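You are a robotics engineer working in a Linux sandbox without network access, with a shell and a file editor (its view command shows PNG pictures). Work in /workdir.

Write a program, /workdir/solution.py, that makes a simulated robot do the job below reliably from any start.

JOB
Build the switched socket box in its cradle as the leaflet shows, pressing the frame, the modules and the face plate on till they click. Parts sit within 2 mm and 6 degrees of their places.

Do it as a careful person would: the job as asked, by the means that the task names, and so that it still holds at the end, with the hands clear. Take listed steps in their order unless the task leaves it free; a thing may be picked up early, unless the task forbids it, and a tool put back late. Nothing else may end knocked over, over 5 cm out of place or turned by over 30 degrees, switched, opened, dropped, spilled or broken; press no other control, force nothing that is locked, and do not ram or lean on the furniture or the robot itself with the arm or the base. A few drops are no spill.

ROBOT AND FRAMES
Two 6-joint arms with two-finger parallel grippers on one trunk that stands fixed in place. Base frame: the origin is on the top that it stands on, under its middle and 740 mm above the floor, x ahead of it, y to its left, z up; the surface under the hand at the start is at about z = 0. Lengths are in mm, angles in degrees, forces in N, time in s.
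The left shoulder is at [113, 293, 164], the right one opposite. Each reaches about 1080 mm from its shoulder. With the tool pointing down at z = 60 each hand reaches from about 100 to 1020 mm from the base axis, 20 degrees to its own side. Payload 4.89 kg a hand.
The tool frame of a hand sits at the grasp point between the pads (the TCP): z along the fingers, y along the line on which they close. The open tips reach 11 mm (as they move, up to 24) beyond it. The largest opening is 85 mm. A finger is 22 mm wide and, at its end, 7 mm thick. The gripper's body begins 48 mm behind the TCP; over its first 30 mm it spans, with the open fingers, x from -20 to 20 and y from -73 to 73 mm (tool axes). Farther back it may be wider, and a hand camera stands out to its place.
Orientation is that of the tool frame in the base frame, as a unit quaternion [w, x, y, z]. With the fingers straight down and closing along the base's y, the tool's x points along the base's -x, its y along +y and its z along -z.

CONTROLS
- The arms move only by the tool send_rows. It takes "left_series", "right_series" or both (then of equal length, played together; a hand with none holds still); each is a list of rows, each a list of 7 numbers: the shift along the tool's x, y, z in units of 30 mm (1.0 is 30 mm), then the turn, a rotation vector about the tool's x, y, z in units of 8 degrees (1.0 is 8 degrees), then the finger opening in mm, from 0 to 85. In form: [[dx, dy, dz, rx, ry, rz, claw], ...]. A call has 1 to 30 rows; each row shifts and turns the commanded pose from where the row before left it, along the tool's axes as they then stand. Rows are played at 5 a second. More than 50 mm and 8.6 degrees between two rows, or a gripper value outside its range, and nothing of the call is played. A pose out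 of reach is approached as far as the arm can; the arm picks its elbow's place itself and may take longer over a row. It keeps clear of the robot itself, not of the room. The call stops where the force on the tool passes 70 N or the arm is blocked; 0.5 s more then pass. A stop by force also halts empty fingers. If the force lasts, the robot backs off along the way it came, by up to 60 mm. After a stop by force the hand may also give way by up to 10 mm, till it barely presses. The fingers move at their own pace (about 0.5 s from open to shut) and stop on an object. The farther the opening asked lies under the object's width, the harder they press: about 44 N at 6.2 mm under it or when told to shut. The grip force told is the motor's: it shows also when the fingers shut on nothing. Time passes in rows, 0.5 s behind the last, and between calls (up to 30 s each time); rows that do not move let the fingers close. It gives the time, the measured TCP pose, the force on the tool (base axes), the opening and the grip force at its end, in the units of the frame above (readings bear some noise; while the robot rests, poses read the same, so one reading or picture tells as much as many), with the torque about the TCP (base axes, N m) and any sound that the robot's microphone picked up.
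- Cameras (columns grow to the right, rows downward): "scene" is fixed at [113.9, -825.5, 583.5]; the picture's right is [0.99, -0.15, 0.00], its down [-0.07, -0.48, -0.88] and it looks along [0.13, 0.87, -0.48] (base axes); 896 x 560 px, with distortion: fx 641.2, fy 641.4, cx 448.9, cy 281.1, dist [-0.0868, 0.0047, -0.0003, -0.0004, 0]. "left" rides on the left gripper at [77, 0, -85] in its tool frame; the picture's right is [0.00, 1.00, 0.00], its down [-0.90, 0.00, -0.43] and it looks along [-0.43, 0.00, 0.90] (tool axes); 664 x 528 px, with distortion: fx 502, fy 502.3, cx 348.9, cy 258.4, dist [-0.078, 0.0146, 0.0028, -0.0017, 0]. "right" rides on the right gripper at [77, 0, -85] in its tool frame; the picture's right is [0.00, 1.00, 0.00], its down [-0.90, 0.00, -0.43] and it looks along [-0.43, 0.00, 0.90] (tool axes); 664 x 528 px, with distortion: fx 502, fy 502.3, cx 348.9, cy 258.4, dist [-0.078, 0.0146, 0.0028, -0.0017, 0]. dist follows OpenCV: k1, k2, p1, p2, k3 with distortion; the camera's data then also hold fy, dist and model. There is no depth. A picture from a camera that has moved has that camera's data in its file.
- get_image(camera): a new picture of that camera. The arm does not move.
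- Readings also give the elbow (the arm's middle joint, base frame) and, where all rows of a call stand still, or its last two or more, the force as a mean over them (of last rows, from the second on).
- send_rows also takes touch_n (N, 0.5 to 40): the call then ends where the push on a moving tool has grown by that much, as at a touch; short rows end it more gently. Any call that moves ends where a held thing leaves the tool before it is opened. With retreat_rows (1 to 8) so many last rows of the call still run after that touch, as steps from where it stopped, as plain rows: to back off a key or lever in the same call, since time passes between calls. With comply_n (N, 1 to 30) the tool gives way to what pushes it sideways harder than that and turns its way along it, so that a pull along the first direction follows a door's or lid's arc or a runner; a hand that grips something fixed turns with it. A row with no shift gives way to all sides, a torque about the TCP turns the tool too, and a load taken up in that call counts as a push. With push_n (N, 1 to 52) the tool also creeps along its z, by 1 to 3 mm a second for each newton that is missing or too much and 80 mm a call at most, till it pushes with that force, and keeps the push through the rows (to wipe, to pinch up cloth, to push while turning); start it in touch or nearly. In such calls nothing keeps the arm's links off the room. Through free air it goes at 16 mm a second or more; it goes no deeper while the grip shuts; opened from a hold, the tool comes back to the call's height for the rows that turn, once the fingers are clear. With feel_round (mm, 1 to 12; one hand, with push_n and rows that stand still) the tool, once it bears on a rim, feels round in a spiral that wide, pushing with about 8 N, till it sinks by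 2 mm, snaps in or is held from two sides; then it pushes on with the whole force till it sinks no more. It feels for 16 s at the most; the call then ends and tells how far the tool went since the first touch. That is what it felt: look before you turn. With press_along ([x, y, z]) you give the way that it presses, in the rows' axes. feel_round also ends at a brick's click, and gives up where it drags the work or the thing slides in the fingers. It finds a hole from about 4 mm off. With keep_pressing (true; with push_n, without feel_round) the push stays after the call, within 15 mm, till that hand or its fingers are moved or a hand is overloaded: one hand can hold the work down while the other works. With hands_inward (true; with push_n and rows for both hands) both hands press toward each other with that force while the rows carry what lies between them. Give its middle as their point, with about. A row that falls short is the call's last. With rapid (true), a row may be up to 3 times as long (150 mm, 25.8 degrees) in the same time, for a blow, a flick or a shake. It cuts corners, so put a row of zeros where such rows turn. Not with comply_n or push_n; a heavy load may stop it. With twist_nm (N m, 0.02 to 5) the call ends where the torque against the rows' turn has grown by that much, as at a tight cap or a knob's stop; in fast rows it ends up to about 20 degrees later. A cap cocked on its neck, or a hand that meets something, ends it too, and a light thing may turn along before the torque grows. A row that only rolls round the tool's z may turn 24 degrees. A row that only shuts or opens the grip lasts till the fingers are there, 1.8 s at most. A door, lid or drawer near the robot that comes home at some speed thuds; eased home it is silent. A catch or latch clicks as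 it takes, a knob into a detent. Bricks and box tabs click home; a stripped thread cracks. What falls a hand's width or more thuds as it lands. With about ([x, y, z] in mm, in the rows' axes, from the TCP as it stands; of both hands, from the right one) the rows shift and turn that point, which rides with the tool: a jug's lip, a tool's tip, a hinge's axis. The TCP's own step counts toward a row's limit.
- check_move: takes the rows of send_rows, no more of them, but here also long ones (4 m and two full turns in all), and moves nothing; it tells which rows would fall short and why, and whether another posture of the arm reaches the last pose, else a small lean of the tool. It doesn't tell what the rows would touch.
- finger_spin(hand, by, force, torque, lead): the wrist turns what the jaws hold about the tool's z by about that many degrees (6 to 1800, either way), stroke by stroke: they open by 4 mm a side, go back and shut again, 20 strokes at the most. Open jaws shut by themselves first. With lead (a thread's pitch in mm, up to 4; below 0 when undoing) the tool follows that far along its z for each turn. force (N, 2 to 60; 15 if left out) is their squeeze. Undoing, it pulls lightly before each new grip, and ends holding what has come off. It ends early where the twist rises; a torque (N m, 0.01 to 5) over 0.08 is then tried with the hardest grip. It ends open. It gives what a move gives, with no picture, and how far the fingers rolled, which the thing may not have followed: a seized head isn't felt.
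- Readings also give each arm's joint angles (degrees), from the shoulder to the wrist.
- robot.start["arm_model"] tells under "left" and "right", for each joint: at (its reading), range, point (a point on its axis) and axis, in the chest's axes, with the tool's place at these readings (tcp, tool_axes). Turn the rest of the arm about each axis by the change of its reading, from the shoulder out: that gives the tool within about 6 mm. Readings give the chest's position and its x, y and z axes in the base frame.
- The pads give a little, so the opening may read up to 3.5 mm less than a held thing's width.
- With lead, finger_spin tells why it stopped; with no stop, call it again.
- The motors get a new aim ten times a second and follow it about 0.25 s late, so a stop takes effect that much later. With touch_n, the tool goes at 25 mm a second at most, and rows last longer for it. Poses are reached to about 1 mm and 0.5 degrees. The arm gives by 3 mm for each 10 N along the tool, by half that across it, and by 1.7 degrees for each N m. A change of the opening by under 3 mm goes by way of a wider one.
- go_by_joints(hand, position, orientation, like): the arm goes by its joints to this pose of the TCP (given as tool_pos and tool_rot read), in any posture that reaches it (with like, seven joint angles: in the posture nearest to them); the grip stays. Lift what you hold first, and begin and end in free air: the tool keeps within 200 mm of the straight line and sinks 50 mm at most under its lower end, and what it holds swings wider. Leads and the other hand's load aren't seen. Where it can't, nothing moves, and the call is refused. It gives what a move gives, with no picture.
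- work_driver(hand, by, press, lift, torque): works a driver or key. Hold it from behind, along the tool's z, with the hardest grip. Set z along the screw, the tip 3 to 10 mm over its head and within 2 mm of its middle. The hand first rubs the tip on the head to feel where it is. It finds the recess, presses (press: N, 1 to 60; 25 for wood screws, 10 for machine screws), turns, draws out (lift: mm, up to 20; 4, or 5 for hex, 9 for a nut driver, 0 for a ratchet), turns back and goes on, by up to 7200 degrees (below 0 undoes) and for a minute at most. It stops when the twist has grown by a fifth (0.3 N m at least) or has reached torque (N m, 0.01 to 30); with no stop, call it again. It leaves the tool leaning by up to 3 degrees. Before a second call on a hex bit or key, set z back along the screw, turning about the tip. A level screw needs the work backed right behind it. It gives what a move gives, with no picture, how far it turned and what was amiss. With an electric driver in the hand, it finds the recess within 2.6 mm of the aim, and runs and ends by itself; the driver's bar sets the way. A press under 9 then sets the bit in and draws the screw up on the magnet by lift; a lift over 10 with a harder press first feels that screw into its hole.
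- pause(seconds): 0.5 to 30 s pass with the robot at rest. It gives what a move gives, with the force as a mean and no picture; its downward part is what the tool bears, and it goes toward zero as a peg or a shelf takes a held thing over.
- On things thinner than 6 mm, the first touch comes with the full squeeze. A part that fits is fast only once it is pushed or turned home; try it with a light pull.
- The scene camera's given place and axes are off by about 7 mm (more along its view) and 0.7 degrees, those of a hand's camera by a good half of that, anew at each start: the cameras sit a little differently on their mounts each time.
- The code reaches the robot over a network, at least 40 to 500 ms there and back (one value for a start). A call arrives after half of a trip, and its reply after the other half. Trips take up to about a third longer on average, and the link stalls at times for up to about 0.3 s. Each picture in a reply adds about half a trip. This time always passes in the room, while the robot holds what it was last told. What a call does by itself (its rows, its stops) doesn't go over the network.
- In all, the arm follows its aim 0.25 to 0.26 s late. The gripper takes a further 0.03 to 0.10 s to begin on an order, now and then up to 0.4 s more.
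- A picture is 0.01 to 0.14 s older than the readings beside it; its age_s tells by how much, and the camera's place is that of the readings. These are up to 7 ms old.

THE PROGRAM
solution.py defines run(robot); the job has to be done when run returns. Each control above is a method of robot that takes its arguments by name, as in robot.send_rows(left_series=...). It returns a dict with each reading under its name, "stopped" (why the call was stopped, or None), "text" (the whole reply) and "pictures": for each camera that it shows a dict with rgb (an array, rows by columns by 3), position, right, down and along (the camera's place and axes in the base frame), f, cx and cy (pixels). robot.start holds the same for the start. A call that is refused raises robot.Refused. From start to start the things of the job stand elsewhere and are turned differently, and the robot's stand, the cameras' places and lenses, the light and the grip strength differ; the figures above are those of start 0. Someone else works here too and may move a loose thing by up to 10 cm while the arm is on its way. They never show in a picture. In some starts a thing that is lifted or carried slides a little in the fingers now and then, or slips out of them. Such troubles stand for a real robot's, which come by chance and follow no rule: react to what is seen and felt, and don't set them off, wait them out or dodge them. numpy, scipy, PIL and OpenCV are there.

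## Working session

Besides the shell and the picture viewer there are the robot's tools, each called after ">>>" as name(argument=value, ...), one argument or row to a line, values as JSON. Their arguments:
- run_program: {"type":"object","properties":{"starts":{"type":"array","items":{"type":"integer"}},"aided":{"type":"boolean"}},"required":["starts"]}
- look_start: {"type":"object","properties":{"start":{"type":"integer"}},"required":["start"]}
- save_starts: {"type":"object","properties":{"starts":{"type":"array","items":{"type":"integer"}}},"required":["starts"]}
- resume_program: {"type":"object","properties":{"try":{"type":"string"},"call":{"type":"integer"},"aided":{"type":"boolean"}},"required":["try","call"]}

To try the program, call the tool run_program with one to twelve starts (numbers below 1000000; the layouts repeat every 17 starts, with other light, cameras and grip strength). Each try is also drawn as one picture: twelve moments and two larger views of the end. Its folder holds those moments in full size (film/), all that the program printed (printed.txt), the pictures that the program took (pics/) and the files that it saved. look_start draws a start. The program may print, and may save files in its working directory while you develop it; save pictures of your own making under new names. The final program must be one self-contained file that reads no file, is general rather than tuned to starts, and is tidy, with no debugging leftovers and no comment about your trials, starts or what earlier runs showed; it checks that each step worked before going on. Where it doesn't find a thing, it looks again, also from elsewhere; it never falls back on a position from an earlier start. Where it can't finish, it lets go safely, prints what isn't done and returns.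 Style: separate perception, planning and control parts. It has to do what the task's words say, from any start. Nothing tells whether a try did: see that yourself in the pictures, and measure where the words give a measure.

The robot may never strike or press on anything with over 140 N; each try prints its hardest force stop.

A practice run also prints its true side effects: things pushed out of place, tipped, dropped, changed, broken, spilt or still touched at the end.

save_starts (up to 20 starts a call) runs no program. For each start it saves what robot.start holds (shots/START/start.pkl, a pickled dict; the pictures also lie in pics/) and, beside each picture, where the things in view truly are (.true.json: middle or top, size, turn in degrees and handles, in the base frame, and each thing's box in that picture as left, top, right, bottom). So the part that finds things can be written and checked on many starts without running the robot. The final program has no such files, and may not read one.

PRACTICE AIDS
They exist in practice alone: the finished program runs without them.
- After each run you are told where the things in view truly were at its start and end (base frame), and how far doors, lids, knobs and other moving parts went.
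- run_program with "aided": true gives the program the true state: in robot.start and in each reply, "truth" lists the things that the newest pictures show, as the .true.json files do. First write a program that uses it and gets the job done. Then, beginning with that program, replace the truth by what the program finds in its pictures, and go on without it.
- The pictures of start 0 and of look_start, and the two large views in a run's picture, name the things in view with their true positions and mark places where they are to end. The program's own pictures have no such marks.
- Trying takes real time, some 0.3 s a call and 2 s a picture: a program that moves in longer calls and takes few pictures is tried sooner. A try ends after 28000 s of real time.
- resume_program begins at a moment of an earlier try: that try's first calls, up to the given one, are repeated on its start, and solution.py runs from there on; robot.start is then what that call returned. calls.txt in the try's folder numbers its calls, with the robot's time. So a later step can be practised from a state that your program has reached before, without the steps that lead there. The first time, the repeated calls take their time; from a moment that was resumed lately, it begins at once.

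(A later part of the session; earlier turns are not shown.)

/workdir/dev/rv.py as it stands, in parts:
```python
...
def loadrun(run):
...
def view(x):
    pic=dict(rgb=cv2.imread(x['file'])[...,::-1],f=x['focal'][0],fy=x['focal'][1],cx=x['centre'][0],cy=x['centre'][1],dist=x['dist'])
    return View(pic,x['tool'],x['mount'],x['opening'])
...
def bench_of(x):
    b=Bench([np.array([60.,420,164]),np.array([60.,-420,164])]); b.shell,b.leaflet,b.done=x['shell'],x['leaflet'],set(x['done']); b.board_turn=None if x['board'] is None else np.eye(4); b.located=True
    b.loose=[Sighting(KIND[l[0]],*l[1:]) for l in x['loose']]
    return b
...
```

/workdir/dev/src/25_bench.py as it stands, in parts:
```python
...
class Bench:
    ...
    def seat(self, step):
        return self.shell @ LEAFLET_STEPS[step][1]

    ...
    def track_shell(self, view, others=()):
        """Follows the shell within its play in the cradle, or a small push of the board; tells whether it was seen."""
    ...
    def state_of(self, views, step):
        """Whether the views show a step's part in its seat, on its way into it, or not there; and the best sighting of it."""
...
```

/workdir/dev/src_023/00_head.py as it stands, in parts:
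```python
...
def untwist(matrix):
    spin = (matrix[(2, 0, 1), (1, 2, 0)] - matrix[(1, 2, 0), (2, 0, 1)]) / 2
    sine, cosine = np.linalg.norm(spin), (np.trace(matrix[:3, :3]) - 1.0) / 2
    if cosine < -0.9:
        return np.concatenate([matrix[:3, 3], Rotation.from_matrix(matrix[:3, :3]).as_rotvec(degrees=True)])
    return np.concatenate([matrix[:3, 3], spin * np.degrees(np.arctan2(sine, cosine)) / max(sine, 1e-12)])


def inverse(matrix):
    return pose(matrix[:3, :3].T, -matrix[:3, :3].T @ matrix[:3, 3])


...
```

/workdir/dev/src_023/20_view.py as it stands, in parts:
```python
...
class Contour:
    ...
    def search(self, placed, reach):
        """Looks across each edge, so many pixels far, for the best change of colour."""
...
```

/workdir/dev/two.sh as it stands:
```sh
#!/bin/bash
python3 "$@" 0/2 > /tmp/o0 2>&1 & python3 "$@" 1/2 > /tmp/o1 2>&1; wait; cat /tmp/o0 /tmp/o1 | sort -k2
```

```bash
cd /workdir/dev; cat src/22_colour.py
```

```text
# ======================================================================================
# Perception: colours, and finding things by them
# ======================================================================================

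# Per material, its looks in light, shade and glare: log brightness, log red/green, log blue/green, and their spreads.
TINTS = np.array([
    (MAT, 4.57, -0.21, -0.14, 0.16, 0.035, 0.025), (MAT, 4.10, -0.21, -0.16, 0.40, 0.045, 0.035),
    (MAT, 4.75, -0.13, -0.15, 0.14, 0.040, 0.025), (WOOD, 4.72, 0.17, -0.28, 0.18, 0.030, 0.035),
    (WOOD, 4.25, 0.19, -0.31, 0.40, 0.035, 0.045), (WOOD, 4.55, 0.00, -0.22, 0.25, 0.100, 0.035),
    (BROWN, 4.15, 0.28, -0.37, 0.45, 0.050, 0.060), (BROWN, 4.85, 0.24, -0.26, 0.20, 0.050, 0.050),
    (WHITE, 5.32, 0.03, -0.04, 0.17, 0.025, 0.025), (WHITE, 4.85, 0.04, -0.06, 0.30, 0.045, 0.040),
    (GREY, 4.80, 0.00, 0.00, 0.13, 0.022, 0.022), (GREY, 4.35, 0.02, -0.02, 0.30, 0.040, 0.040),
    (DARK, 3.85, 0.04, -0.03, 0.22, 0.040, 0.035), (DARK, 3.30, 0.04, -0.07, 0.42, 0.075, 0.065),
    (DARK, 4.35, 0.04, -0.04, 0.35, 0.050, 0.050),
    (RED, 4.25, 1.03, -0.17, 0.30, 0.120, 0.060), (RED, 4.90, 0.60, -0.14, 0.30, 0.170, 0.060),
    (GREEN, 4.40, -0.58, -0.40, 0.22, 0.120, 0.045), (GREEN, 3.70, -0.63, -0.43, 0.35, 0.140, 0.060),
    (BRASS, 4.80, 0.21, -0.62, 0.30, 0.090, 0.130), (BRASS, 4.30, 0.25, -0.90, 0.30, 0.130, 0.150)], np.float32)
SHADE_BRIGHTNESS = (3.85, 4.15, 4.5, 4.7)     # white in the deep shade inside the shell


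def tint_likelihood(tints, row):
    distance = np.square((tints - row[1:4]) / row[4:]) @ np.ones(3, np.float32)
    return np.square(1.0 / np.square(1.0 + distance / 6.0)) / row[4:].prod()


def material_fits(view):
    """For each material and pixel, how well the colour fits, from 0 to 1. The mat and the board give the white balance."""
    logs = np.log(view.rgb + 6.0)
    tints = np.dstack([logs.mean(axis=2), logs[..., 0] - logs[..., 1], logs[..., 2] - logs[..., 1]])
    samples, references = tints[::8, ::8].reshape(-1, 3), TINTS[(0, 3), 1:4]
    cast_of_light = np.zeros(3, np.float32)
    for spread in (0.09, 0.07, 0.05, 0.04, 0.04):
        offsets = samples[:, None] - references - cast_of_light
        weights = np.exp(-0.5 * np.square(offsets / (0.4, spread, spread)).sum(axis=2))
        cast_of_light += (offsets * weights[..., None]).sum(axis=(0, 1)) / (weights.sum() + 20.0)
    tints -= cast_of_light
    likelihoods = np.zeros((SHADE + 1, *tints.shape[:2]), np.float32)
    likelihoods[UNKNOWN] = 2.0
    for row in TINTS:
        likelihoods[int(row[0])] += tint_likelihood(tints, row)
    fits = np.sqrt(likelihoods / likelihoods.max(axis=0))
    fits[SHADE] = fits[[GREY, DARK]].max(axis=0) * np.interp(tints[..., 0], SHADE_BRIGHTNESS, (0.0, 1.0, 1.0, 0.0))
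    return fits


def outline(view, points):
    """The pixel polygon of a convex solid, or None if it lies behind the camera."""
    local = apply(inverse(view.pose), points)
    if np.ptp(local, axis=0).max() > 70.0:
        shares = np.linspace(0.0, 1.0, 9)[:, None, None, None]
        local = (shares * local[:, None] + (1.0 - shares) * local).reshape(-1, 3)
    local = local[local[:, 2] > 10.0]
    return cv2.convexHull(view.pixels(local).round().astype(np.int32)) if len(local) > 2 else None


def paint(layers, view, shape, placed):
    """Marks for each material the pixels at which a shape may show it. What is white lies in shade under the frame."""
    margin = 1.5 * view.focal[0] / max(np.linalg.norm(apply(placed, shape.middle) - view.origin), 130.0)
    for points, material in shape.solids:
        if material == GREY:
            frame = np.vstack([points for points, material in shape.solids if material == GREY])
            top = outline(view, apply(placed, frame[frame[:, 2] > frame[:, 2].max() - 0.5]))
            if top is not None:
                cv2.fillConvexPoly(layers[WHITE], top, 0)
        polygon = outline(view, apply(placed, points)) if material > BROWN else None
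        for layer in () if polygon is None else (WHITE, SHADE) if material == WHITE else (material,):
            cv2.fillConvexPoly(layers[layer], polygon, 1)
            cv2.polylines(layers[layer], [polygon], True, 1, 1 if material == UNKNOWN else int(2 * margin) + 1)


class Evidence:
    """What each pixel of a view says for each material (up to 1) or for what is known to be there (down to -1)."""

    def __init__(self, view, scene):
        self.view, self.scene = view, list(scene)
        if view.fits is None:
            view.fits = material_fits(view)
        expected = np.zeros(view.fits.shape, np.uint8)
        expected[:BROWN + 1] = 1
        for shape, placed in self.scene + [view.fingers]:
            paint(expected, view, shape, placed)
        self.hidden = expected[UNKNOWN] > 0
        expected[UNKNOWN] = 1
        self.odds = (view.fits - (view.fits * expected).max(axis=0)) * ~self.hidden
        self.odds[:, (0, -1)] = self.odds[:, :, (0, -1)] = 0.0
        self.unexplained = self.odds[WHITE:UNKNOWN].max(axis=0) > 0.35
        self.striking = self.odds[DARK:UNKNOWN].max(axis=0) > 0.35
        self.on_white = expected[SHADE] > 0

    def index(self, materials, pixels):
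        """Where the odds of materials at pixels lie in the flattened array."""
        width, height = self.view.size
        columns = np.minimum(np.maximum(pixels[..., 0] + 0.5, 0.0), width - 1.0).astype(np.int32)
        rows = np.minimum(np.maximum(pixels[..., 1] + 0.5, 0.0), height - 1.0).astype(np.int32)
        return (materials * height + rows) * width + columns

    def at(self, materials, pixels):
        return self.odds.take(self.index(materials, pixels))


def poses_around(pivot, vectors):
    """The pivot's pose after each of many shifts and turns along its own axes."""
    moves = np.tile(np.eye(4), (len(vectors), 1, 1))
    moves[:, :3, :3], moves[:, :3, 3] = Rotation.from_rotvec(vectors[:, 3:], degrees=True).as_matrix(), vectors[:, :3]
    return pivot @ moves


def fit_colours(evidences, shape, placed, sigmas, frame=None, rounds=7):
    """The pose, within about these sigmas along the given frame's axes, at which a shape covers its colours best."""
    random = np.random.default_rng(0)
    pivot = pose(None if frame is None else frame[:3, :3], apply(placed, shape.middle))
    points, areas, materials = shape.sample(600)
    points, areas = apply(placed, points), areas @ placed[:3, :3].T
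    shown = []
    for evidence in evidences:
        sights = points - evidence.view.origin
        ranges, facing = np.linalg.norm(sights, axis=1), -(unit(sights) * unit(areas)).sum(axis=1)
        distances = cast([(shape, placed), *evidence.scene], evidence.view.origin, unit(sights))[0]
        shown.append(np.where(facing > 0.0, distances > ranges - 4.0, facing > -0.3))
    points, areas = apply(inverse(pivot), points), areas @ pivot[:3, :3]
    mean, spread = np.zeros(6), np.array(sigmas, float)
    for _ in range(rounds):
        vectors = mean + spread * random.standard_normal((100, 6))
        merits = np.zeros(len(vectors))
        for evidence, keep in zip(evidences, shown):
            to_camera = inverse(evidence.view.pose) @ poses_around(pivot, vectors)
            turned = to_camera[:, :3, :3].transpose(0, 2, 1)
            local = points[keep] @ turned + to_camera[:, None, :3, 3]
            weights = np.maximum(-((areas[keep] @ turned) * local).sum(axis=2), 0.0) / np.maximum(local[..., 2], 50.0) ** 3
            merits += (weights * evidence.at(materials[keep], evidence.view.pixels(local))).sum(axis=1)
        merits -= 0.004 * np.abs(merits).max() * np.square(vectors / np.maximum(sigmas, 1e-6)).sum(axis=1)
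        best = vectors[np.argsort(-merits)[:12]]
        mean, spread = best.mean(axis=0), 0.35 * spread + 0.75 * best.std(axis=0)
    return pivot @ twist(mean) @ inverse(pivot) @ placed


def agreement(evidence, shape, placed):
    """How well a posed shape explains the colours (up to 1; small brass marks count extra), and the share of it in view."""
    view = evidence.view
    corners = view.project(apply(placed, shape.corners))
    scale = view.focal[0] / np.linalg.norm(apply(placed, shape.middle) - view.origin)
    low, high = corners.min(axis=0) - 4.0 * scale, corners.max(axis=0) + 4.0 * scale
    stride = max(np.sqrt(np.prod(high - low) / 3000.0), 1.0)
    grid = np.dstack(np.meshgrid(np.arange(low[0], high[0], stride), np.arange(low[1], high[1], stride)))
    pixels = grid.reshape(-1, 2)
    rays = view.rays(pixels)
    distances, materials = cast([(shape, placed)], view.origin, rays)[:2]
    columns, rows = np.clip(pixels + 0.5, 0, view.size - 1).astype(int).T
    covered, open_to_view = np.isfinite(distances), view.inside(pixels, 0.0) & ~evidence.hidden[rows, columns]
    shown = covered & open_to_view & (cast(evidence.scene, view.origin, rays)[0] > distances - 3.0)
    kernel = np.ones((2 * int(3.0 * scale / stride + 0.5) + 1,) * 2, np.uint8)
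    around = cv2.dilate(covered.reshape(grid.shape[:2]).astype(np.uint8), kernel).ravel().astype(bool) & ~covered
    spill = (around & open_to_view & np.where(evidence.on_white, evidence.striking, evidence.unexplained)[rows, columns]).sum()
    odds = evidence.odds[:, rows[shown], columns[shown]]
    due = odds[materials[shown], np.arange(shown.sum())]
    support = due - 0.5 * (odds[np.unique(shape.materials)].max(axis=0) - due)
    weights = np.where((BRASS in shape.materials) & ((materials[shown] == BRASS) | (odds[BRASS] > 0.35)), 3.0, 1.0)
    return float((support @ weights - 0.5 * spill) / max(weights.sum(), 10)), float(shown.sum() / max(covered.sum(), 1))


def level_under(scene, points, ceiling=300.0):
    """The height of the table, or of what is known to stand on it and ends below a ceiling, under points."""
    heights = np.zeros(len(points))
    for shape, placed in scene:
        above = apply(inverse(placed), np.c_[points[:, :2], np.full(len(points), ceiling)])
        heights = np.maximum(heights, ceiling - shape.cast(above, np.tile(-placed[2, :3], (len(points), 1)))[0])
    return heights


def support_level(scene, points, height):
    """The level on which a part rests whose middle is at about this height over these points."""
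    return np.percentile(level_under(scene, points, max(height + 2.0, LOW_FIXTURES)), 80, method="lower")


def set_down(scene, shape, placed, origin):
    """The pose moved along the line of sight from an origin till the shape rests on the scene."""
    middle = apply(placed, shape.middle)
    footprint = middle + 0.75 * (apply(placed, shape.sample(100)[0]) - middle)
    rise = support_level(scene, footprint, middle[2]) - apply(placed, shape.corners)[:, 2].min()
    return shift(*(rise * (origin - middle) / (origin - middle)[2])) @ placed


def spot_before(view, scene, pixel):
    """The point on a pixel's line of sight that lies a little before the known scene."""
    ray = view.rays([pixel])
    behind = min(cast(scene, view.origin, ray)[0][0], np.linalg.norm(view.on_level([pixel], 0.0) - view.origin))
    return view.origin + (behind - 10.0) * ray[0]


@dataclass(eq=False)
class Sighting:
    """A part as the pictures show it."""
    kind: Kind
    pose: np.ndarray
    colours: float
    edges: float
    share: float
    distance: float
    inspected: bool = False
    failures: int = 0

    @property
    def merit(self):
        """How well the pictures bear it out, with a little in favour of a part that stands upright."""
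        return self.colours + self.edges + self.kind.upright_bonus * self.pose[2, 2]

    @property
    def clarity(self):
        return self.merit * min(self.share / 0.9, 1.0) + 0.3 * (self.distance < 280.0) + 0.3 * self.inspected

    @property
    def middle(self):
        return apply(self.pose, self.kind.shape.middle)

    @property
    def tilt(self):
        return angle_between(self.pose[:3, 2], UP)


def blobs(evidence):
    """Patches of unexplained pixels that are big enough for a part, the biggest first: pixels and area in square mm."""
    view, found = evidence.view, []
    size = max(int(round(1.2 * view.focal[0] / view.origin[2])), 3)
    for mask in (evidence.unexplained, evidence.striking & evidence.on_white):
        mask = cv2.morphologyEx(mask.astype(np.uint8), cv2.MORPH_CLOSE, np.ones((2, 2), np.uint8))
        mask = cv2.morphologyEx(mask, cv2.MORPH_OPEN, np.ones((size, size), np.uint8))
        _, labels, stats, centres = cv2.connectedComponentsWithStats(cv2.dilate(mask, np.ones((size + 1, size + 1), np.uint8)))
        ranges = np.linalg.norm(view.on_level(centres, 15.0) - view.origin, axis=1)
        for label in np.flatnonzero(stats[:, 4] * (ranges / view.focal[0]) ** 2 > 70.0):
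            pixels = np.argwhere((labels == label) & (mask > 0))[:, ::-1]
            if label and len(pixels):
                found.append((pixels, len(pixels) * (ranges[label] / view.focal[0]) ** 2))
    return sorted(found, key=lambda blob: -blob[1])


def levels_behind(evidence, pixels):
    """The heights on which a blob may lie: the one behind its middle, and the high ledges that it hides."""
    view, scene = evidence.view, evidence.scene
    spot = spot_before(view, scene, (pixels.min(axis=0) + pixels.max(axis=0)) / 2)
    levels = [support_level(scene, spot + box(4.0, 4.0, 0.0), spot[2])]
    rays = view.rays(pixels[::len(pixels) // 300 + 1])
    distances, materials, faces = cast(scene, view.origin, rays)[:3]
    ledges = (faces[:, 2] > 0.9) & (materials != UNKNOWN) & np.isfinite(distances)
    for height in np.sort(view.origin[2] + distances[ledges] * rays[ledges, 2])[:-4]:
        if height > max(levels[-1], LOW_FIXTURES) + 8.0:
            levels.append(height)
    return levels


def guesses(evidence, pixels, area, shape, rests, level):
    """For each way of lying on a level, the rough pose at which a shape covers most of a blob, with the area covered."""
    view = evidence.view
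    low, high = pixels.min(axis=0), pixels.max(axis=0)
    centre = (low + high) / 2
    sight = view.origin - view.on_level([centre], level + 10.0)[0]
    stride = int(max(3.5 * view.focal[0] / np.linalg.norm(sight), np.sqrt(np.prod(high - low + 1.0) / 200.0)))
    seeds = np.dstack(np.meshgrid(*[np.arange(-span, span + 1) for span in (high - low) // (2 * stride)])).reshape(-1, 2) * stride
    points, areas, materials = shape.sample(260)
    for rest in rests:
        height = level + apply(rest, shape.middle)[2]
        spot = view.on_level([centre], height)[0]
        yaws = np.arange(0.0, 180.0 if abs(rest[2, 2]) > 0.99 else 360.0, 7.5 if shape.half[0] > 30.0 else 15.0)
        poses = poses_around(shift(*spot[:2], level), np.c_[np.zeros((len(yaws), 5)), yaws]) @ rest
        weights = np.maximum(unit(sight) @ poses[:, :3, :3] @ areas.T, 0.0)
        if weights.sum(axis=1).min() > 3.5 * area:
            continue
        indices = evidence.index(materials, view.project(points @ poses[:, :3, :3].transpose(0, 2, 1) + poses[:, None, :3, 3]))
        merits = np.array([evidence.odds.take(index[weight > 0.0] + (seeds @ (1, view.size[0]))[:, None], mode="clip")
                           @ weight[weight > 0.0] for index, weight in zip(indices, weights)])
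        best, seed = np.unravel_index(merits.argmax(), merits.shape)
        if merits.max() > 0.15 * weights[best].sum():
            yield merits.max(), shift(*(view.on_level([centre + seeds[seed]], height)[0] - spot)) @ poses[best]


LYING_STILL = np.array([3.0, 3.0, 0.8, 0.4, 0.4, 10.0])
LYING_ASKEW = np.array([4.0, 4.0, 4.0, 12.0, 12.0, 10.0])
LYING_ANYHOW = np.array([7.0, 7.0, 9.0, 28.0, 28.0, 20.0])


def measure(evidences, kind, placed, sigmas, frame=None):
    """A part's pose in some views, first by its colours and then by its edges, with how well both agree."""
    views, scene = [evidence.view for evidence in evidences], evidences[0].scene
    rough = fit_colours(evidences, kind.shape, placed, sigmas, frame)
    reach = np.linalg.norm(apply(rough, kind.shape.middle) - views[-1].origin)
    reaches = (5.0, 3.0, 2.0, 1.5) if reach < 280.0 else (3.0, 1.5)
    fitted, edges = fit_edges(views, kind.shape, rough, scene, placed, sigmas, reaches, frame)
    colours, shares = np.array([agreement(evidence, kind.shape, fitted) for evidence in evidences]).T
    return Sighting(kind, fitted, float(colours @ shares / max(shares.sum(), 0.4)), edges, float(shares.max()), reach)


def identify(evidence, pixels, area, kinds):
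    """The parts that a blob may be, the likeliest first."""
    sightings = []
    for level in levels_behind(evidence, pixels):
        candidates = [(merit, kind, placed) for kind in kinds for merit, placed in guesses(evidence, pixels, area, kind.shape, kind.rests, level)]
        candidates.sort(key=lambda candidate: -candidate[0])
        for kind, placed in [(kind, placed) for merit, kind, placed in candidates[:5] if merit > 0.65 * candidates[0][0]]:
            if level > LOW_FIXTURES + 8.0:
                sightings.append(measure([evidence], kind, placed, LYING_ASKEW))
            else:
                sightings.append(measure([evidence], kind, set_down(evidence.scene, kind.shape, placed, evidence.view.origin), LYING_STILL))
    return sorted(sightings, key=lambda sighting: -sighting.merit)


def find_parts(view, scene, kinds, on_table):
    """All loose parts that a view shows in front of a known scene."""
    found, tried = [], []
    for _ in range(3):
        evidence = Evidence(view, scene + [(sighting.kind.shape, sighting.pose) for sighting in found])
        evidence.scene, known = list(scene), len(found)
        for pixels, area in blobs(evidence):
            spot = view.on_level([pixels.mean(axis=0)], 15.0)[0]
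            if area < 15000.0 and on_table(spot) and not any(np.linalg.norm(spot - other) < 5.0 for other in tried):
                tried.append(spot)
                found += [sighting for sighting in identify(evidence, pixels, area, kinds)[:1] if sighting.merit > 0.55]
        if len(found) == known:
            break
    return found


def scrutinise(evidences, spot, kinds):
    """The part that close views show near a spot, however it lies, or None."""
    starts = []
    for evidence in evidences:
        centre = evidence.view.project(spot)
        near = [(np.linalg.norm(pixels[::7] - centre, axis=1).min(), pixels, area) for pixels, area in blobs(evidence)]
        nearest = min([70.0] + [distance for distance, _, _ in near])
        found = [start for distance, pixels, area in near if distance < nearest + 10.0 for start in identify(evidence, pixels, area, kinds)]
        starts += sorted((start for start in found if np.linalg.norm(start.middle - spot) < 60.0), key=lambda start: -start.merit)[:3]
    best = None
    for sigmas, handicap, good in ((LYING_STILL, 0.0, 0.0), (LYING_ASKEW, 0.09, np.inf), (LYING_ANYHOW, 0.12, 1.15)):
        if best is None or best[0] < good:
            for start in starts:
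                sighting = measure(evidences, start.kind, start.pose, sigmas)
                if best is None or sighting.merit - handicap > best[0]:
                    best = (sighting.merit - handicap, sighting)
    return best and (right_way_round(evidences, best[1]) if best[1].kind is ENTRY else best[1])


def right_way_round(evidences, sighting):
    """Tells head from foot by the edges, for a part whose colours do not show it."""
    views, shape = [evidence.view for evidence in evidences], sighting.kind.shape
    starts = sighting.pose, sighting.pose @ shift(*shape.middle) @ turn("y", 180.0) @ shift(*-shape.middle)
    fits = [fit_edges(views, shape, start, evidences[0].scene, start, LYING_STILL, (2.0, 1.5)) for start in starts]
    placed, edges = max(fits, key=lambda fit: fit[1])
    return replace(sighting, pose=placed, edges=edges)


def find_box(view, shape):
    """The pose of the shell, with what is in it, in a view, or None. It may be turned the wrong way round."""
    evidence, kind, sightings = Evidence(view, []), Kind("box", shape), []
    for pixels, area in blobs(evidence):
        if 4000.0 < area < 25000.0:
            for _, placed in guesses(evidence, pixels, area, shape, [np.eye(4)], BOARD_THICKNESS):
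                sightings += [measure([evidence], kind, placed @ turn("z", flip), np.array([4.0, 4.0, 5.0, 0.4, 0.4, 5.0]))
                              for flip in (0.0, 180.0)]
    best = max(sightings, key=lambda sighting: sighting.clarity, default=None)
    return best.pose if best is not None and best.clarity > 1.3 else None


def survey_box(views, shape, candidates, scene, mount):
    """The camera's pose in the tool frame and the box's pose, from views all round it and its rough poses; None if they disagree."""
    sigmas = np.array([7.0, 7.0, 5.0, 0.5, 0.5, 1.5])
    evidences = [Evidence(view, scene) for view in views]
    fits = max(([fit_edges([evidence.view], shape, fit_colours([evidence], shape, rough, sigmas), scene, rough, sigmas,
                           (10.0, 6.0, 4.0, 2.5, 1.5)) for evidence in evidences] for rough in candidates),
               key=lambda found: sum(edges for _, edges in found))
    clear = [(view, placed) for view, (placed, edges) in zip(views, fits) if edges > 0.4]
    if len(clear) < 3:
        return None
    mount, placed, edges = calibrate([view for view, _ in clear], shape, [placed for _, placed in clear], scene, mount)
    return (mount, placed) if edges > 0.4 else None


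def board_turn(views, shell):
    """The board's pose in the shell's frame: the same or turned half round, whichever covers more wood."""
    def wood(turned):
        points = apply(shell @ turned, [(x, y, 0.0) for x in range(-270, 280, 20) for y in range(-50, 150, 10)])
        seen = [(view, pixels[view.inside(pixels)].astype(int)) for view in views for pixels in [view.project(points)]]
        return sum(view.fits[WOOD, pixels[:, 1], pixels[:, 0]].sum() for view, pixels in seen)

    return max((np.eye(4), turn("z", 180.0)), key=wood)


def find_leaflet(view):
    """The pose of the leaflet's foot, a long straight border with the mat before it and paper behind, or None."""
    cell, fits = 3.0, material_fits(view)
    ground = np.dstack(np.meshgrid(np.arange(250.0, 750.0, cell), np.arange(-550.0, 550.0, cell), 0.0))
    pixels = view.project(ground).astype(np.float32)
    paper = cv2.remap(fits[[WHITE, GREY]].max(axis=0) - fits[MAT], pixels[..., 0], pixels[..., 1], cv2.INTER_LINEAR)
    offsets = np.dstack(np.meshgrid(np.arange(-40, 41) * cell, np.arange(-85, 86) * cell, 0.0))
    best = (0.45, None)
    for yaw in np.arange(-24.0, 25.0, 1.5):
        x, y, _ = np.moveaxis(apply(turn("z", -yaw), offsets), -1, 0)
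        sheet = (x > 0.0) & (x < 12.0) & (np.abs(y) < 210.0)
        mat = (np.abs(x) < 12.0) & (np.abs(y) < 245.0) & ~sheet
        merits = cv2.filter2D(paper, -1, (sheet * 1.0 - mat) / (sheet.sum() + mat.sum()), borderType=cv2.BORDER_CONSTANT)
        if merits.max() > best[0]:
            best = (merits.max(), shift(*ground[np.unravel_index(merits.argmax(), merits.shape)]) @ turn("z", yaw))
    return best[1]
```

View /tmp/a.png

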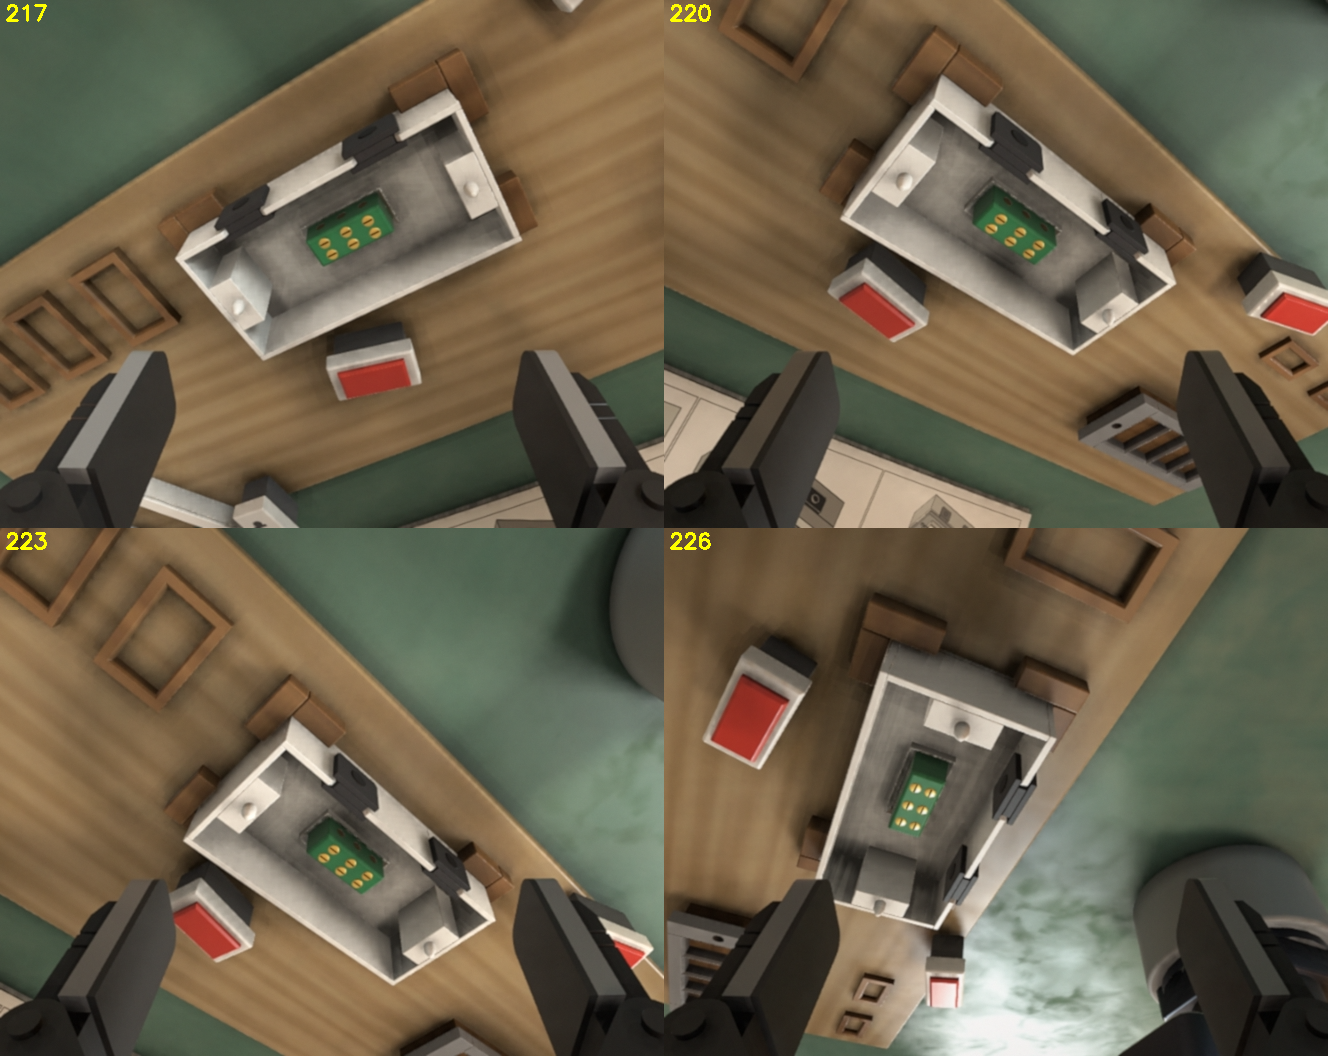

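```bash
cd /workdir/dev; cat > ev7.py <<'EOF'
# scores of state_of for inner parts, present and absent
from rv import *
import re, lib
k,n=map(int,sys.argv[2].split('/')); cs=[]
for pre in sys.argv[1].split(','):
  for d in sorted(glob.glob('/workdir/runs/%s*'%pre)):
    run=os.path.basename(d); seen=[]
    if not os.path.exists(d+'/log.txt'): continue
    for l in open(d+'/log.txt'):
        m=re.search(r' state (\d) \[(V.*?)\] (\w+)',l)
        if m and int(m.group(1))<3 and m.group(2) not in seen and len(seen)<4:
            seen.append(m.group(2)); cs.append((run,int(m.group(1)),[int(x[1:]) for x in m.group(2).split()],m.group(3),len(seen)))
last=None
for run,step,ns,res,i in cs[k::n]:
    if run!=last: R=loadrun(run); last=run
    b=bench_of(R[ns[-1]]); vs=[view(R[j]) for j in ns]; b.track_shell(vs[-1])
    for s in (1,2):
        present = s in b.done or s==step
        st,seen=b.state_of(vs,s)
        print('P' if present else 'A', run,s,ns,['SEATED','ENTERED','ASTRAY'][st],'c %.2f e %.2f'%(seen.colours,seen.edges),untwist(inverse(b.seat(s))@seen.pose)[:3].round(1),flush=True)
EOF
time ./two.sh ev7.py 026 > /tmp/ev7.txt; awk '$1=="P"' /tmp/ev7.txt | sed 's/.* c //' | sort -n | head -12; echo; awk '$1=="A"' /tmp/ev7.txt | sed 's/.* c //' | sort -k3 -n | tail -12; wc -l /tmp/ev7.txt
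```

```text
0.05 e 0.72 [-0.  -0.1 -0.1]
0.18 e 0.71 [ 0.1  0.  -0.2]
0.19 e 0.68 [ 0.4  0.  -0.3]
0.21 e 0.77 [-0.3  0.1 -0.5]
0.32 e 0.68 [ 0.4  0.3 -0.4]
0.33 e 0.68 [-0.1  0.1 -0.6]
0.34 e 0.77 [-0.3  0.7 -0.8]
0.35 e 0.77 [ 0.3 -0.1 -0. ]
0.37 e 0.77 [ 0.2  1.  -0.6]
0.38 e 0.71 [ 0.3  0.  -0.1]
0.38 e 0.78 [ 0.1 -0.1 -0.4]
0.39 e 0.64 [ 0.6 -0.1 -0.9]

-0.56 e 0.23 [-0.2  2.2  0.2]
-0.60 e 0.23 [0.4 2.8 6.8]
-0.28 e 0.24 [-1.4  6.3 22.9]
-0.46 e 0.24 [-0.7  1.5 16.9]
-0.49 e 0.24 [-2.4  2.9  7.8]
-0.35 e 0.25 [-0.6  5.1 23.1]
-0.56 e 0.25 [-0.3 -0.1  0.4]
-0.48 e 0.26 [-0.8  1.1 17.1]
-0.57 e 0.26 [ 0.6  0.5 -1.8]
-0.50 e 0.27 [-0.5  2.4 -1.5]
-0.53 e 0.27 [-0.5  1.5  9.5]
-0.57 e 0.30 [-0.5  2.6 -1.5]
96 /tmp/ev7.txt
real	1m6.299s
user	2m2.503s
sys	0m1.550s
```

```bash
cd /workdir/dev; cat ev6.py; grep -h " state " ../runs/02[2346]*/log.txt | python3 -c "
import sys,re
rows=[]
for l in sys.stdin:
    m=re.search(r'state (\d) \[.*?\] (\w+) <.*?c(-?[\d.]+) e([\d.]+).*?> <.*?c(-?[\d.]+) e([\d.]+).*?> (\[.*?\]) (.*)',l)
    if m: rows.append((m.group(2),int(m.group(1)),float(m.group(5)),float(m.group(6)),m.group(7),m.group(8)))
for r in sorted(rows,key=lambda r:r[2]):
    if r[2]<0.3 and r[3]>0.35: print(r)
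print(len(rows))
"
```

```text
# state_of of upper steps on pairs of close views, against the truth
from rv import *
k,n=map(int,sys.argv[-1].split('/')); cs=[]
for d in sorted(sum((glob.glob('/workdir/runs/%s*'%p) for p in sys.argv[1:-1]),[])):
    run=os.path.basename(d); R=loadrun(run); seen=[]; ns=sorted(R)
    for i,j in zip(ns,ns[1:]):
        x,y=R[i],R[j]
        if j-i>5 or x['board'] is None or x['hold'] or y['hold'] or not 3<=len(x['done'])<9 or min(x['opening'],y['opening'])<84: continue
        if not any('shell' in t['name'] and t['tilt']<2 for t in x['truth']): continue
        b=bench_of(x); vs=[view(x),view(y)]; c=apply(b.shell,(0,0,30))
        if not all(v.inside(v.project(c),130) and np.linalg.norm(v.origin-c)<215 for v in vs) or angle_between(vs[0].pose[:3,2],vs[1].pose[:3,2])<20: continue
        step=len(x['done'])
        for step in (step,step+1)[:1+(step<8)]:
            K=LEAFLET_STEPS[step][0]; m=apply(b.seat(step),K.shape.middle)
            off=min((np.array(t['centre'])-m for t in x['truth']+y['truth'] if t['name'] in NAME),key=np.linalg.norm)
            if step>len(x['done']) and np.linalg.norm(off)<15 or seen.count((step,tuple((off/3).round())))>=1: continue
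            seen.append((step,tuple((off/3).round()))); cs.append((run,i,j,x,y,step,off))
            if np.linalg.norm(off)>3: break
for run,i,j,x,y,step,off in cs[k::n]:
    b=bench_of(y); b.done=set(range(step)); vs=[view(x),view(y)]; b.track_shell(vs[1])
    s,p=b.state_of(vs,step)
    print('x',['SEATED','ENTERED','ASTRAY'][s],run,i,step,off.round(),'c%.2f e%.2f'%(p.colours,p.edges),untwist(inverse(b.seat(step))@p.pose).round(),flush=True)
('ENTERED', 6, -0.0, 0.83, '[-0.2 -0.2  4.1 -0.1  0.7 -0. ]', 'TRUE  err[-0.2  0.   0.8] yaw91 tilt0')
('ASTRAY', 2, 0.05, 0.72, '[-0.  -0.1 -0.1  0.8 -0.3  0.1]', 'TRUE  err[ 0.3 -0.1 -0. ] yaw90 tilt0')
('SEATED', 0, 0.07, 0.6, '[ 0.7 -0.4  0.3  0.  -3.1  0. ]', 'TRUE  err[ 0.7 -0.1  0.1] yaw90 tilt0')
('ASTRAY', 4, 0.07, 0.7, '[  7.4   0.3  14.5   0.2 -49.3  -0.1]', 'TRUE  err[-0.1 -0.2  0.5] yaw91 tilt49')
('SEATED', 2, 0.1, 0.83, '[-0.3 -0.3  0.   0.5  0.2  0.1]', 'TRUE  err[0.6 0.2 0. ] yaw90 tilt0')
('SEATED', 0, 0.12, 0.58, '[ 0.1 -0.6  0.6 -0.3  1.5  0.6]', 'TRUE  err[ 0.4 -0.3  0.6] yaw90 tilt0')
('ENTERED', 7, 0.14, 0.78, '[ 0.1  0.1 13.6  7.6 -0.1  0.2]', 'TRUE  err[-0.1  0.1  0.4] yaw90 tilt7')
('SEATED', 1, 0.18, 0.71, '[ 0.1  0.  -0.2  1.   0.1 -0.5]', 'TRUE  err[ 0.3 -0.3 -0.2] yaw90 tilt0')
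('ENTERED', 6, 0.19, 0.84, '[-0.5  0.  13.8 -2.3 -5.5  0.1]', 'TRUE  err[-0.1 -0.1  0.6] yaw90 tilt7')
('ASTRAY', 6, 0.19, 0.73, '[  0.8  -4.3  10.6 -25.3  -1.4   0.1]', 'TRUE  err[ 0.1 -1.   0.1] yaw90 tilt25')
('SEATED', 1, 0.19, 0.69, '[ 0.4  0.  -0.3  1.6 -0.1 -0. ]', 'TRUE  err[ 0.4 -0.  -0.3] yaw90 tilt0')
('ENTERED', 6, 0.2, 0.88, '[ 0.2  0.5 14.1 -1.5  8.1  0.1]', 'TRUE  err[0.  0.2 0.8] yaw-90 tilt8')
('SEATED', 1, 0.21, 0.77, '[-0.3  0.1 -0.5  1.  -0.5  0.4]', 'TRUE  err[-0.5  0.3 -0.6] yaw91 tilt0')
('ASTRAY', 6, 0.22, 0.47, '[-3.1 -6.7 18.4 -7.  11.3 -2.2]', 'TRUE  err[ 0.6 -1.   0.8] yaw89 tilt16')
('ENTERED', 7, 0.23, 0.88, '[ 0.3  0.1 13.4 -1.5 -7.6 -0.3]', 'TRUE  err[ 0.4 -0.3  1.1] yaw-90 tilt8')
('SEATED', 2, 0.26, 0.74, '[-0.1  0.4  0.6  0.6 -0.   0.4]', 'TRUE  err[-0.1  0.   0.5] yaw-90 tilt0')
237
```

```bash
cd /workdir/dev; time ./two.sh ev6.py 023 024 026 > /tmp/ev6.txt; wc -l /tmp/ev6.txt; python3 - <<'EOF'
import re, numpy as np
rows=[]
for l in open('/tmp/ev6.txt'):
    m=re.search(r'x (\w+) (\S+) (\d+) (\d) \[(.*?)\] c(-?[\d.]+) e([\d.]+) \[(.*?)\]',l)
    if not m: print(l.strip()); continue
    off=np.array(m.group(5).split(),float); fit=np.array(m.group(8).split(),float)
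    rows.append((m.group(1),m.group(2),m.group(3),m.group(4),off,float(m.group(6)),float(m.group(7)),fit))
print('absent / far'); 
for r in sorted(rows,key=lambda r:-(r[5]+r[6])):
    if np.hypot(*r[4][:2])>4 and r[5]+r[6]>0.1: print(*r)
print('present')
for r in sorted(rows,key=lambda r:(r[5]+r[6])):
    if np.hypot(*r[4][:2])<=4 and r[5]+r[6]<1.1: print(*r)
EOF
```

```text
121 /tmp/ev6.txt
absent / far
ASTRAY 024_start235 244 4 [ 4.  1. 11.] 0.67 0.86 [-0. 11. 13. 32. -1.  2.]
ENTERED 024_start224 246 4 [ -0. -10.  -0.] 0.71 0.82 [ 0.  1. 13. -3. -1. -0.]
ENTERED 024_start235 219 4 [  0. -10.  -0.] 0.71 0.8 [-0. -0. 14.  5.  0.  0.]
ENTERED 024_start233 217 4 [ -0. -11.  -0.] 0.71 0.76 [ 1.  0. 14.  7. -5. -0.]
ASTRAY 023_start235 176 3 [8. 1. 4.] 0.68 0.68 [-1.  7.  4.  0. -4.  8.]
ASTRAY 023_start226 169 3 [-4. -5.  6.] 0.54 0.73 [ 4. -4.  6. 12.  0. -1.]
ASTRAY 023_start237 195 3 [ 8. -2.  6.] 0.49 0.74 [  3.   7.   5. -12.   0.   1.]
ASTRAY 023_start235 285 3 [7. 1. 4.] 0.61 0.52 [-2.  6.  5. -1. -4.  8.]
ASTRAY 024_start223 405 6 [-6.  1. 17.] 0.3 0.73 [-4. -7. 19. -7. 14. -0.]
ASTRAY 023_start226 279 3 [-4. -4.  6.] 0.47 0.52 [ 3. -2.  3. 14.  1. -1.]
ASTRAY 024_start226 164 3 [ -7. -13.   1.] 0.45 0.36 [ 7. -9.  3. -3.  1. -7.]
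ASTRAY 024_start237 202 3 [11. 11.  1.] 0.44 0.3 [-5.  6.  7.  0. -2. -6.]
ASTRAY 024_start223 399 6 [-5.  2. 17.] 0.22 0.47 [-3. -7. 18. -7. 11. -2.]
ASTRAY 024_start229 205 4 [  0. -11.  -0.] 0.25 0.26 [  1.  -2.  11.  -4. -37.   4.]
ASTRAY 023_start240 257 3 [ 9. 15.  1.] 0.32 0.13 [-7.  3. -1. -6.  3.  9.]
ASTRAY 024_start237 251 4 [  0. -12.  -0.] -0.02 0.25 [ 3.  2. 12.  4.  6. -5.]
present
ASTRAY 024_start233 439 8 [ 0. -0. -4.] -0.65 0.19 [-2. -2. -5.  4.  6.  2.]
ASTRAY 026_start305 166 3 [  1.  -0. -22.] -0.32 0.21 [-1. -1. -5. -1.  4. -0.]
ASTRAY 024_start223 514 8 [-0. -1. -4.] -0.44 0.34 [-2.  5. -4.  6.  5. -1.]
ASTRAY 024_start226 367 8 [-0. -1. -4.] -0.44 0.41 [ 2. -3. -4. -2. -0.  0.]
ASTRAY 024_start229 465 8 [-0.  0. -4.] -0.22 0.21 [ -5.  -4.  -6. -11.   7.   5.]
ASTRAY 023_start237 168 3 [  1.   0. -22.] -0.2 0.21 [-1. -1. -5. -4.  6. -0.]
ASTRAY 024_start237 174 3 [  2.   1. -22.] -0.2 0.22 [-1. -1. -5. -4.  6. -0.]
ASTRAY 026_start1013 229 3 [  1.   0. -22.] -0.22 0.24 [-1.  1. -3.  4. -2.  1.]
ASTRAY 023_start235 148 3 [  2.  -1. -22.] -0.12 0.16 [ 1. -0. -5.  0. -7. -1.]
ASTRAY 026_start304 161 3 [  2.  -1. -22.] -0.13 0.18 [ -0.  -1. -10. -10.  -3.  -2.]
ASTRAY 026_start1003 172 3 [  1.   0. -22.] -0.23 0.28 [-0. -0. -5. -3.  0.  0.]
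ASTRAY 024_start233 135 3 [  2.  -0. -23.] -0.11 0.17 [ -1.  -0. -10. -13.  22.   3.]
ASTRAY 023_start240 142 3 [  3.   1. -22.] -0.22 0.32 [-0.  0. -4. -3.  0.  0.]
ASTRAY 026_start1006 149 3 [  2.  -0. -22.] -0.06 0.16 [ -0.  -0. -11. -14.  19.   3.]
ASTRAY 026_start303 142 3 [  2.  -1. -22.] -0.07 0.18 [ 0. -1. -5.  4. -8. -0.]
ASTRAY 026_start316 209 3 [  3.  -1. -23.] -0.03 0.14 [  1.  -2. -10. -15.  16.   3.]
ASTRAY 026_start302 141 3 [  2.   0. -22.] -0.17 0.29 [-0. -0. -5. -3.  0.  0.]
ASTRAY 023_start233 134 3 [  2.  -0. -23.] -0.03 0.16 [ -0.  -0. -11. -15.  21.   3.]
ASTRAY 026_start1014 135 3 [  3.  -0. -22.] -0.02 0.18 [ -1.  -4. -12. -21.  -2.  -2.]
ASTRAY 024_start228 139 3 [  2.  -0. -22.] 0.09 0.13 [ -1.  -2.  -9. -16.  -0.  -1.]
ASTRAY 026_start301 151 3 [  2.  -0. -22.] -0.02 0.25 [-0. -0. -4. -1.  1. -0.]
ASTRAY 023_start226 141 3 [  2.  -0. -23.] -0.05 0.28 [-1. -0. -4. -3.  0. -0.]
ASTRAY 023_start228 141 3 [  2.  -0. -23.] 0.11 0.13 [ -0.  -1. -10. -14.  -1.  -2.]
ASTRAY 023_start234 145 3 [  2.  -1. -23.] 0.08 0.16 [  0.   0. -10. -12.  19.   2.]
ASTRAY 026_start1013 217 3 [  2.  -0. -23.] 0.06 0.19 [ -1.  -3. -10. -15.  -1.  -1.]
ASTRAY 024_start226 137 3 [  2.  -0. -23.] -0.05 0.31 [-1. -0. -4. -3.  0.  0.]
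ASTRAY 024_start224 149 3 [  2.  -0. -22.] 0.11 0.16 [  2.  -0. -11. -10.  17.   2.]
ASTRAY 024_start229 141 3 [  2.  -1. -23.] 0.08 0.19 [ -1.  -2.  -6. -11.   0.  -1.]
ASTRAY 024_start235 146 3 [  1.  -0. -22.] -0.01 0.29 [-0. -0. -5. -4.  0.  0.]
ASTRAY 023_start223 140 3 [  2.  -0. -22.] 0.06 0.22 [ 1. -0. -4. -1.  3. -1.]
ASTRAY 023_start224 148 3 [  2.   0. -22.] -0.03 0.31 [-1. -0. -4. -3.  0.  0.]
ASTRAY 023_start229 143 3 [  2.  -0. -23.] 0.05 0.27 [-1. -0. -4. -2.  0.  0.]
ASTRAY 024_start223 142 3 [  2.  -0. -23.] 0.16 0.16 [ -1.  -3. -10. -15.  -0.  -1.]
ASTRAY 026_start306 181 3 [  2.  -0. -23.] 0.02 0.31 [-1. -0. -4. -2.  0.  0.]
ASTRAY 026_start333 205 3 [  2.  -1. -22.] 0.12 0.23 [ -1.  -3. -11. -24.  -3.  -2.]
ASTRAY 024_start223 172 3 [  2.  -0. -22.] 0.24 0.15 [ 4. -1.  0. -2. -4. -0.]
ASTRAY 023_start233 249 3 [  3.  -0. -22.] 0.27 0.17 [-10.  -2.  -3.  -6.  11.   1.]
ASTRAY 023_start229 169 3 [  2.   0. -22.] 0.3 0.22 [-1. -1. -4. -1. -1. -1.]
ASTRAY 024_start226 295 6 [2. 1. 9.] 0.19 0.73 [  1.  -4.  11. -25.  -1.   0.]
ENTERED 024_start229 166 3 [0. 0. 2.] 0.37 0.64 [-0. -0.  1.  0.  0. -0.]
SEATED 024_start229 177 3 [-0.  0.  1.] 0.37 0.64 [-0.  0.  1.  0. -0.  0.]
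ASTRAY 023_start233 633 4 [0. 4. 9.] 0.35 0.7 [  7.   0.  14.   0. -49.  -0.]
ENTERED 024_start237 357 6 [ 0. -2. 13.] 0.2 0.88 [ 0.  1. 14. -1.  8.  0.]
real	3m44.650s
user	6m51.570s
sys	0m15.918s
```

```bash
cd /workdir/dev; cat ev1.py; cat sub.py; grep -h "examined\| part V" ../runs/02[346]*/log.txt | python3 -c "
import sys,re
rows=[]
for l in sys.stdin:
    m=re.search(r'<(.*?) \[.*?c(-?[\d.]+) e([\d.]+).*?>(.*)',l)
    if m: rows.append((float(m.group(2)),float(m.group(3)),m.group(1),' part V' in l, 'False' in l, m.group(4)[:80]))
for r in sorted(rows):
    if r[0]<0.25: print(r)
print(len(rows))
"
```

```text
# replays the examinations of logged runs:  ev1.py RUNPREFIX [odd|false|all] [part k/n]
from rv import *
import re
def cases(prefix):
    for d in sorted(glob.glob('/workdir/runs/%s*'%prefix)):
        run=os.path.basename(d); spot=None; seen=[]
        if not os.path.exists(d+'/views.pkl'): continue
        R=loadrun(run)
        for l in open(d+'/log.txt'):
            m=re.search(r'inspect <(.*?) \[(.*?)\]',l)
            if m: spot=np.array(m.group(2).split(),float)
            m=re.search(r'examined \[(V.*?)\]',l)
            if m:
                ns=[int(n[1:]) for n in m.group(1).split()]
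                ts=[t for n in ns for t in R[n]['truth'] if t['name'] in NAME and np.linalg.norm(np.subtract(t['centre'],spot))<30]
                t=min(ts,key=lambda t:np.linalg.norm(np.subtract(t['centre'],spot)),default=None)
                if sum(np.linalg.norm(spot-s)<10 for s in seen)<2: yield run,[R[n] for n in ns],spot,t
                seen.append(spot)
if __name__=='__main__':
    mode=sys.argv[2]; k,n=map(int,sys.argv[3].split('/'))
    cs=[c for c in cases(sys.argv[1]) if mode=='all' or (c[3] is None)==(mode=='false') and (mode=='false' or (c[3]['tilt']>10)==(mode=='odd'))]
    for run,xs,spot,t in cs[k::n]:
        b=bench_of(xs[-1]); b.loose=[p for p in b.loose if np.linalg.norm(p.middle-spot)>25 and p.edges>.45]
        vs=[view(x) for x in xs]
        s=scrutinise([Evidence(v,b.full_scene()) for v in vs],spot,b.kinds_left())
        bad=s is not None and s.edges>CLEAR_EDGES and s.colours>.1 if t is None else s is None or s.kind is not NAME[t['name']] or abs(s.tilt-t['tilt'])>8 or np.linalg.norm(s.middle-t['centre'])>2.5 or s.edges<CLEAR_EDGES
        print('BAD' if bad else 'ok ',run,[x['n'] for x in xs],spot,t and (t['name'][-8:],t['tilt']),s and '%s t%.0f c%.2f e%.2f'%(s.kind.name,s.tilt,s.colours,s.edges),'' if not(t and s) else (s.middle-t['centre']).round(1),flush=True)
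def sub(f,a,b):
    f='/workdir/dev/src/'+f if not f.startswith('/') else f
    import glob; f=glob.glob(f+'*')[0]
    s=open(f).read(); assert s.count(a)==1,(f,a,s.count(a)); open(f,'w').write(s.replace(a,b))
def between(f,a,b,new):
    import glob; f=glob.glob('/workdir/dev/src/'+f+'*')[0]
    s=open(f).read(); assert s.count(a)==1,(f,a,s.count(a)); i=s.index(a); j=s.index(b,i+len(a)) if b else len(s)
    open(f,'w').write(s[:i]+new+s[j:])
(-0.97, 0.03, 'switch', True, True, '] h95.5 TRUE green terminal block!! err[74.1 30.1  4.2] yaw-90 tilt0')
(0.08, 0.47, 'switch', True, True, '] h-17.4 TRUE  err[ 0.2  0.1 -0.4] yaw-18 tilt89')
(0.09, 0.42, 'switch', True, True, '] h-10.2 TRUE  err[0.7 0.5 0.3] yaw-20 tilt89')
(0.11, 0.5, 'switch', True, False, '] h92.4 TRUE  err[0.1 1.2 1. ] yaw-86 tilt84')
(0.15, 0.68, 'switch', False, False, 'h-10.2 TRUE  err[0.7 0.5 0.3] yaw-20 tilt89')
(0.18, 0.61, 'switch', True, False, '] h123.2 TRUE  err[0.4 0.1 0.4] yaw-56 tilt84')
(0.19, 0.86, 'outlet', True, False, '] h-90.5 TRUE  err[ 0.4 -0.5  0.6] yaw90 tilt25')
(0.22, 0.47, 'outlet', False, False, 'h-92.9 TRUE  err[ 0.6 -1.   0.8] yaw89 tilt16')
(0.22, 0.61, 'switch', False, False, 'h-17.4 TRUE  err[ 0.2  0.1 -0.4] yaw-18 tilt89')
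736
```

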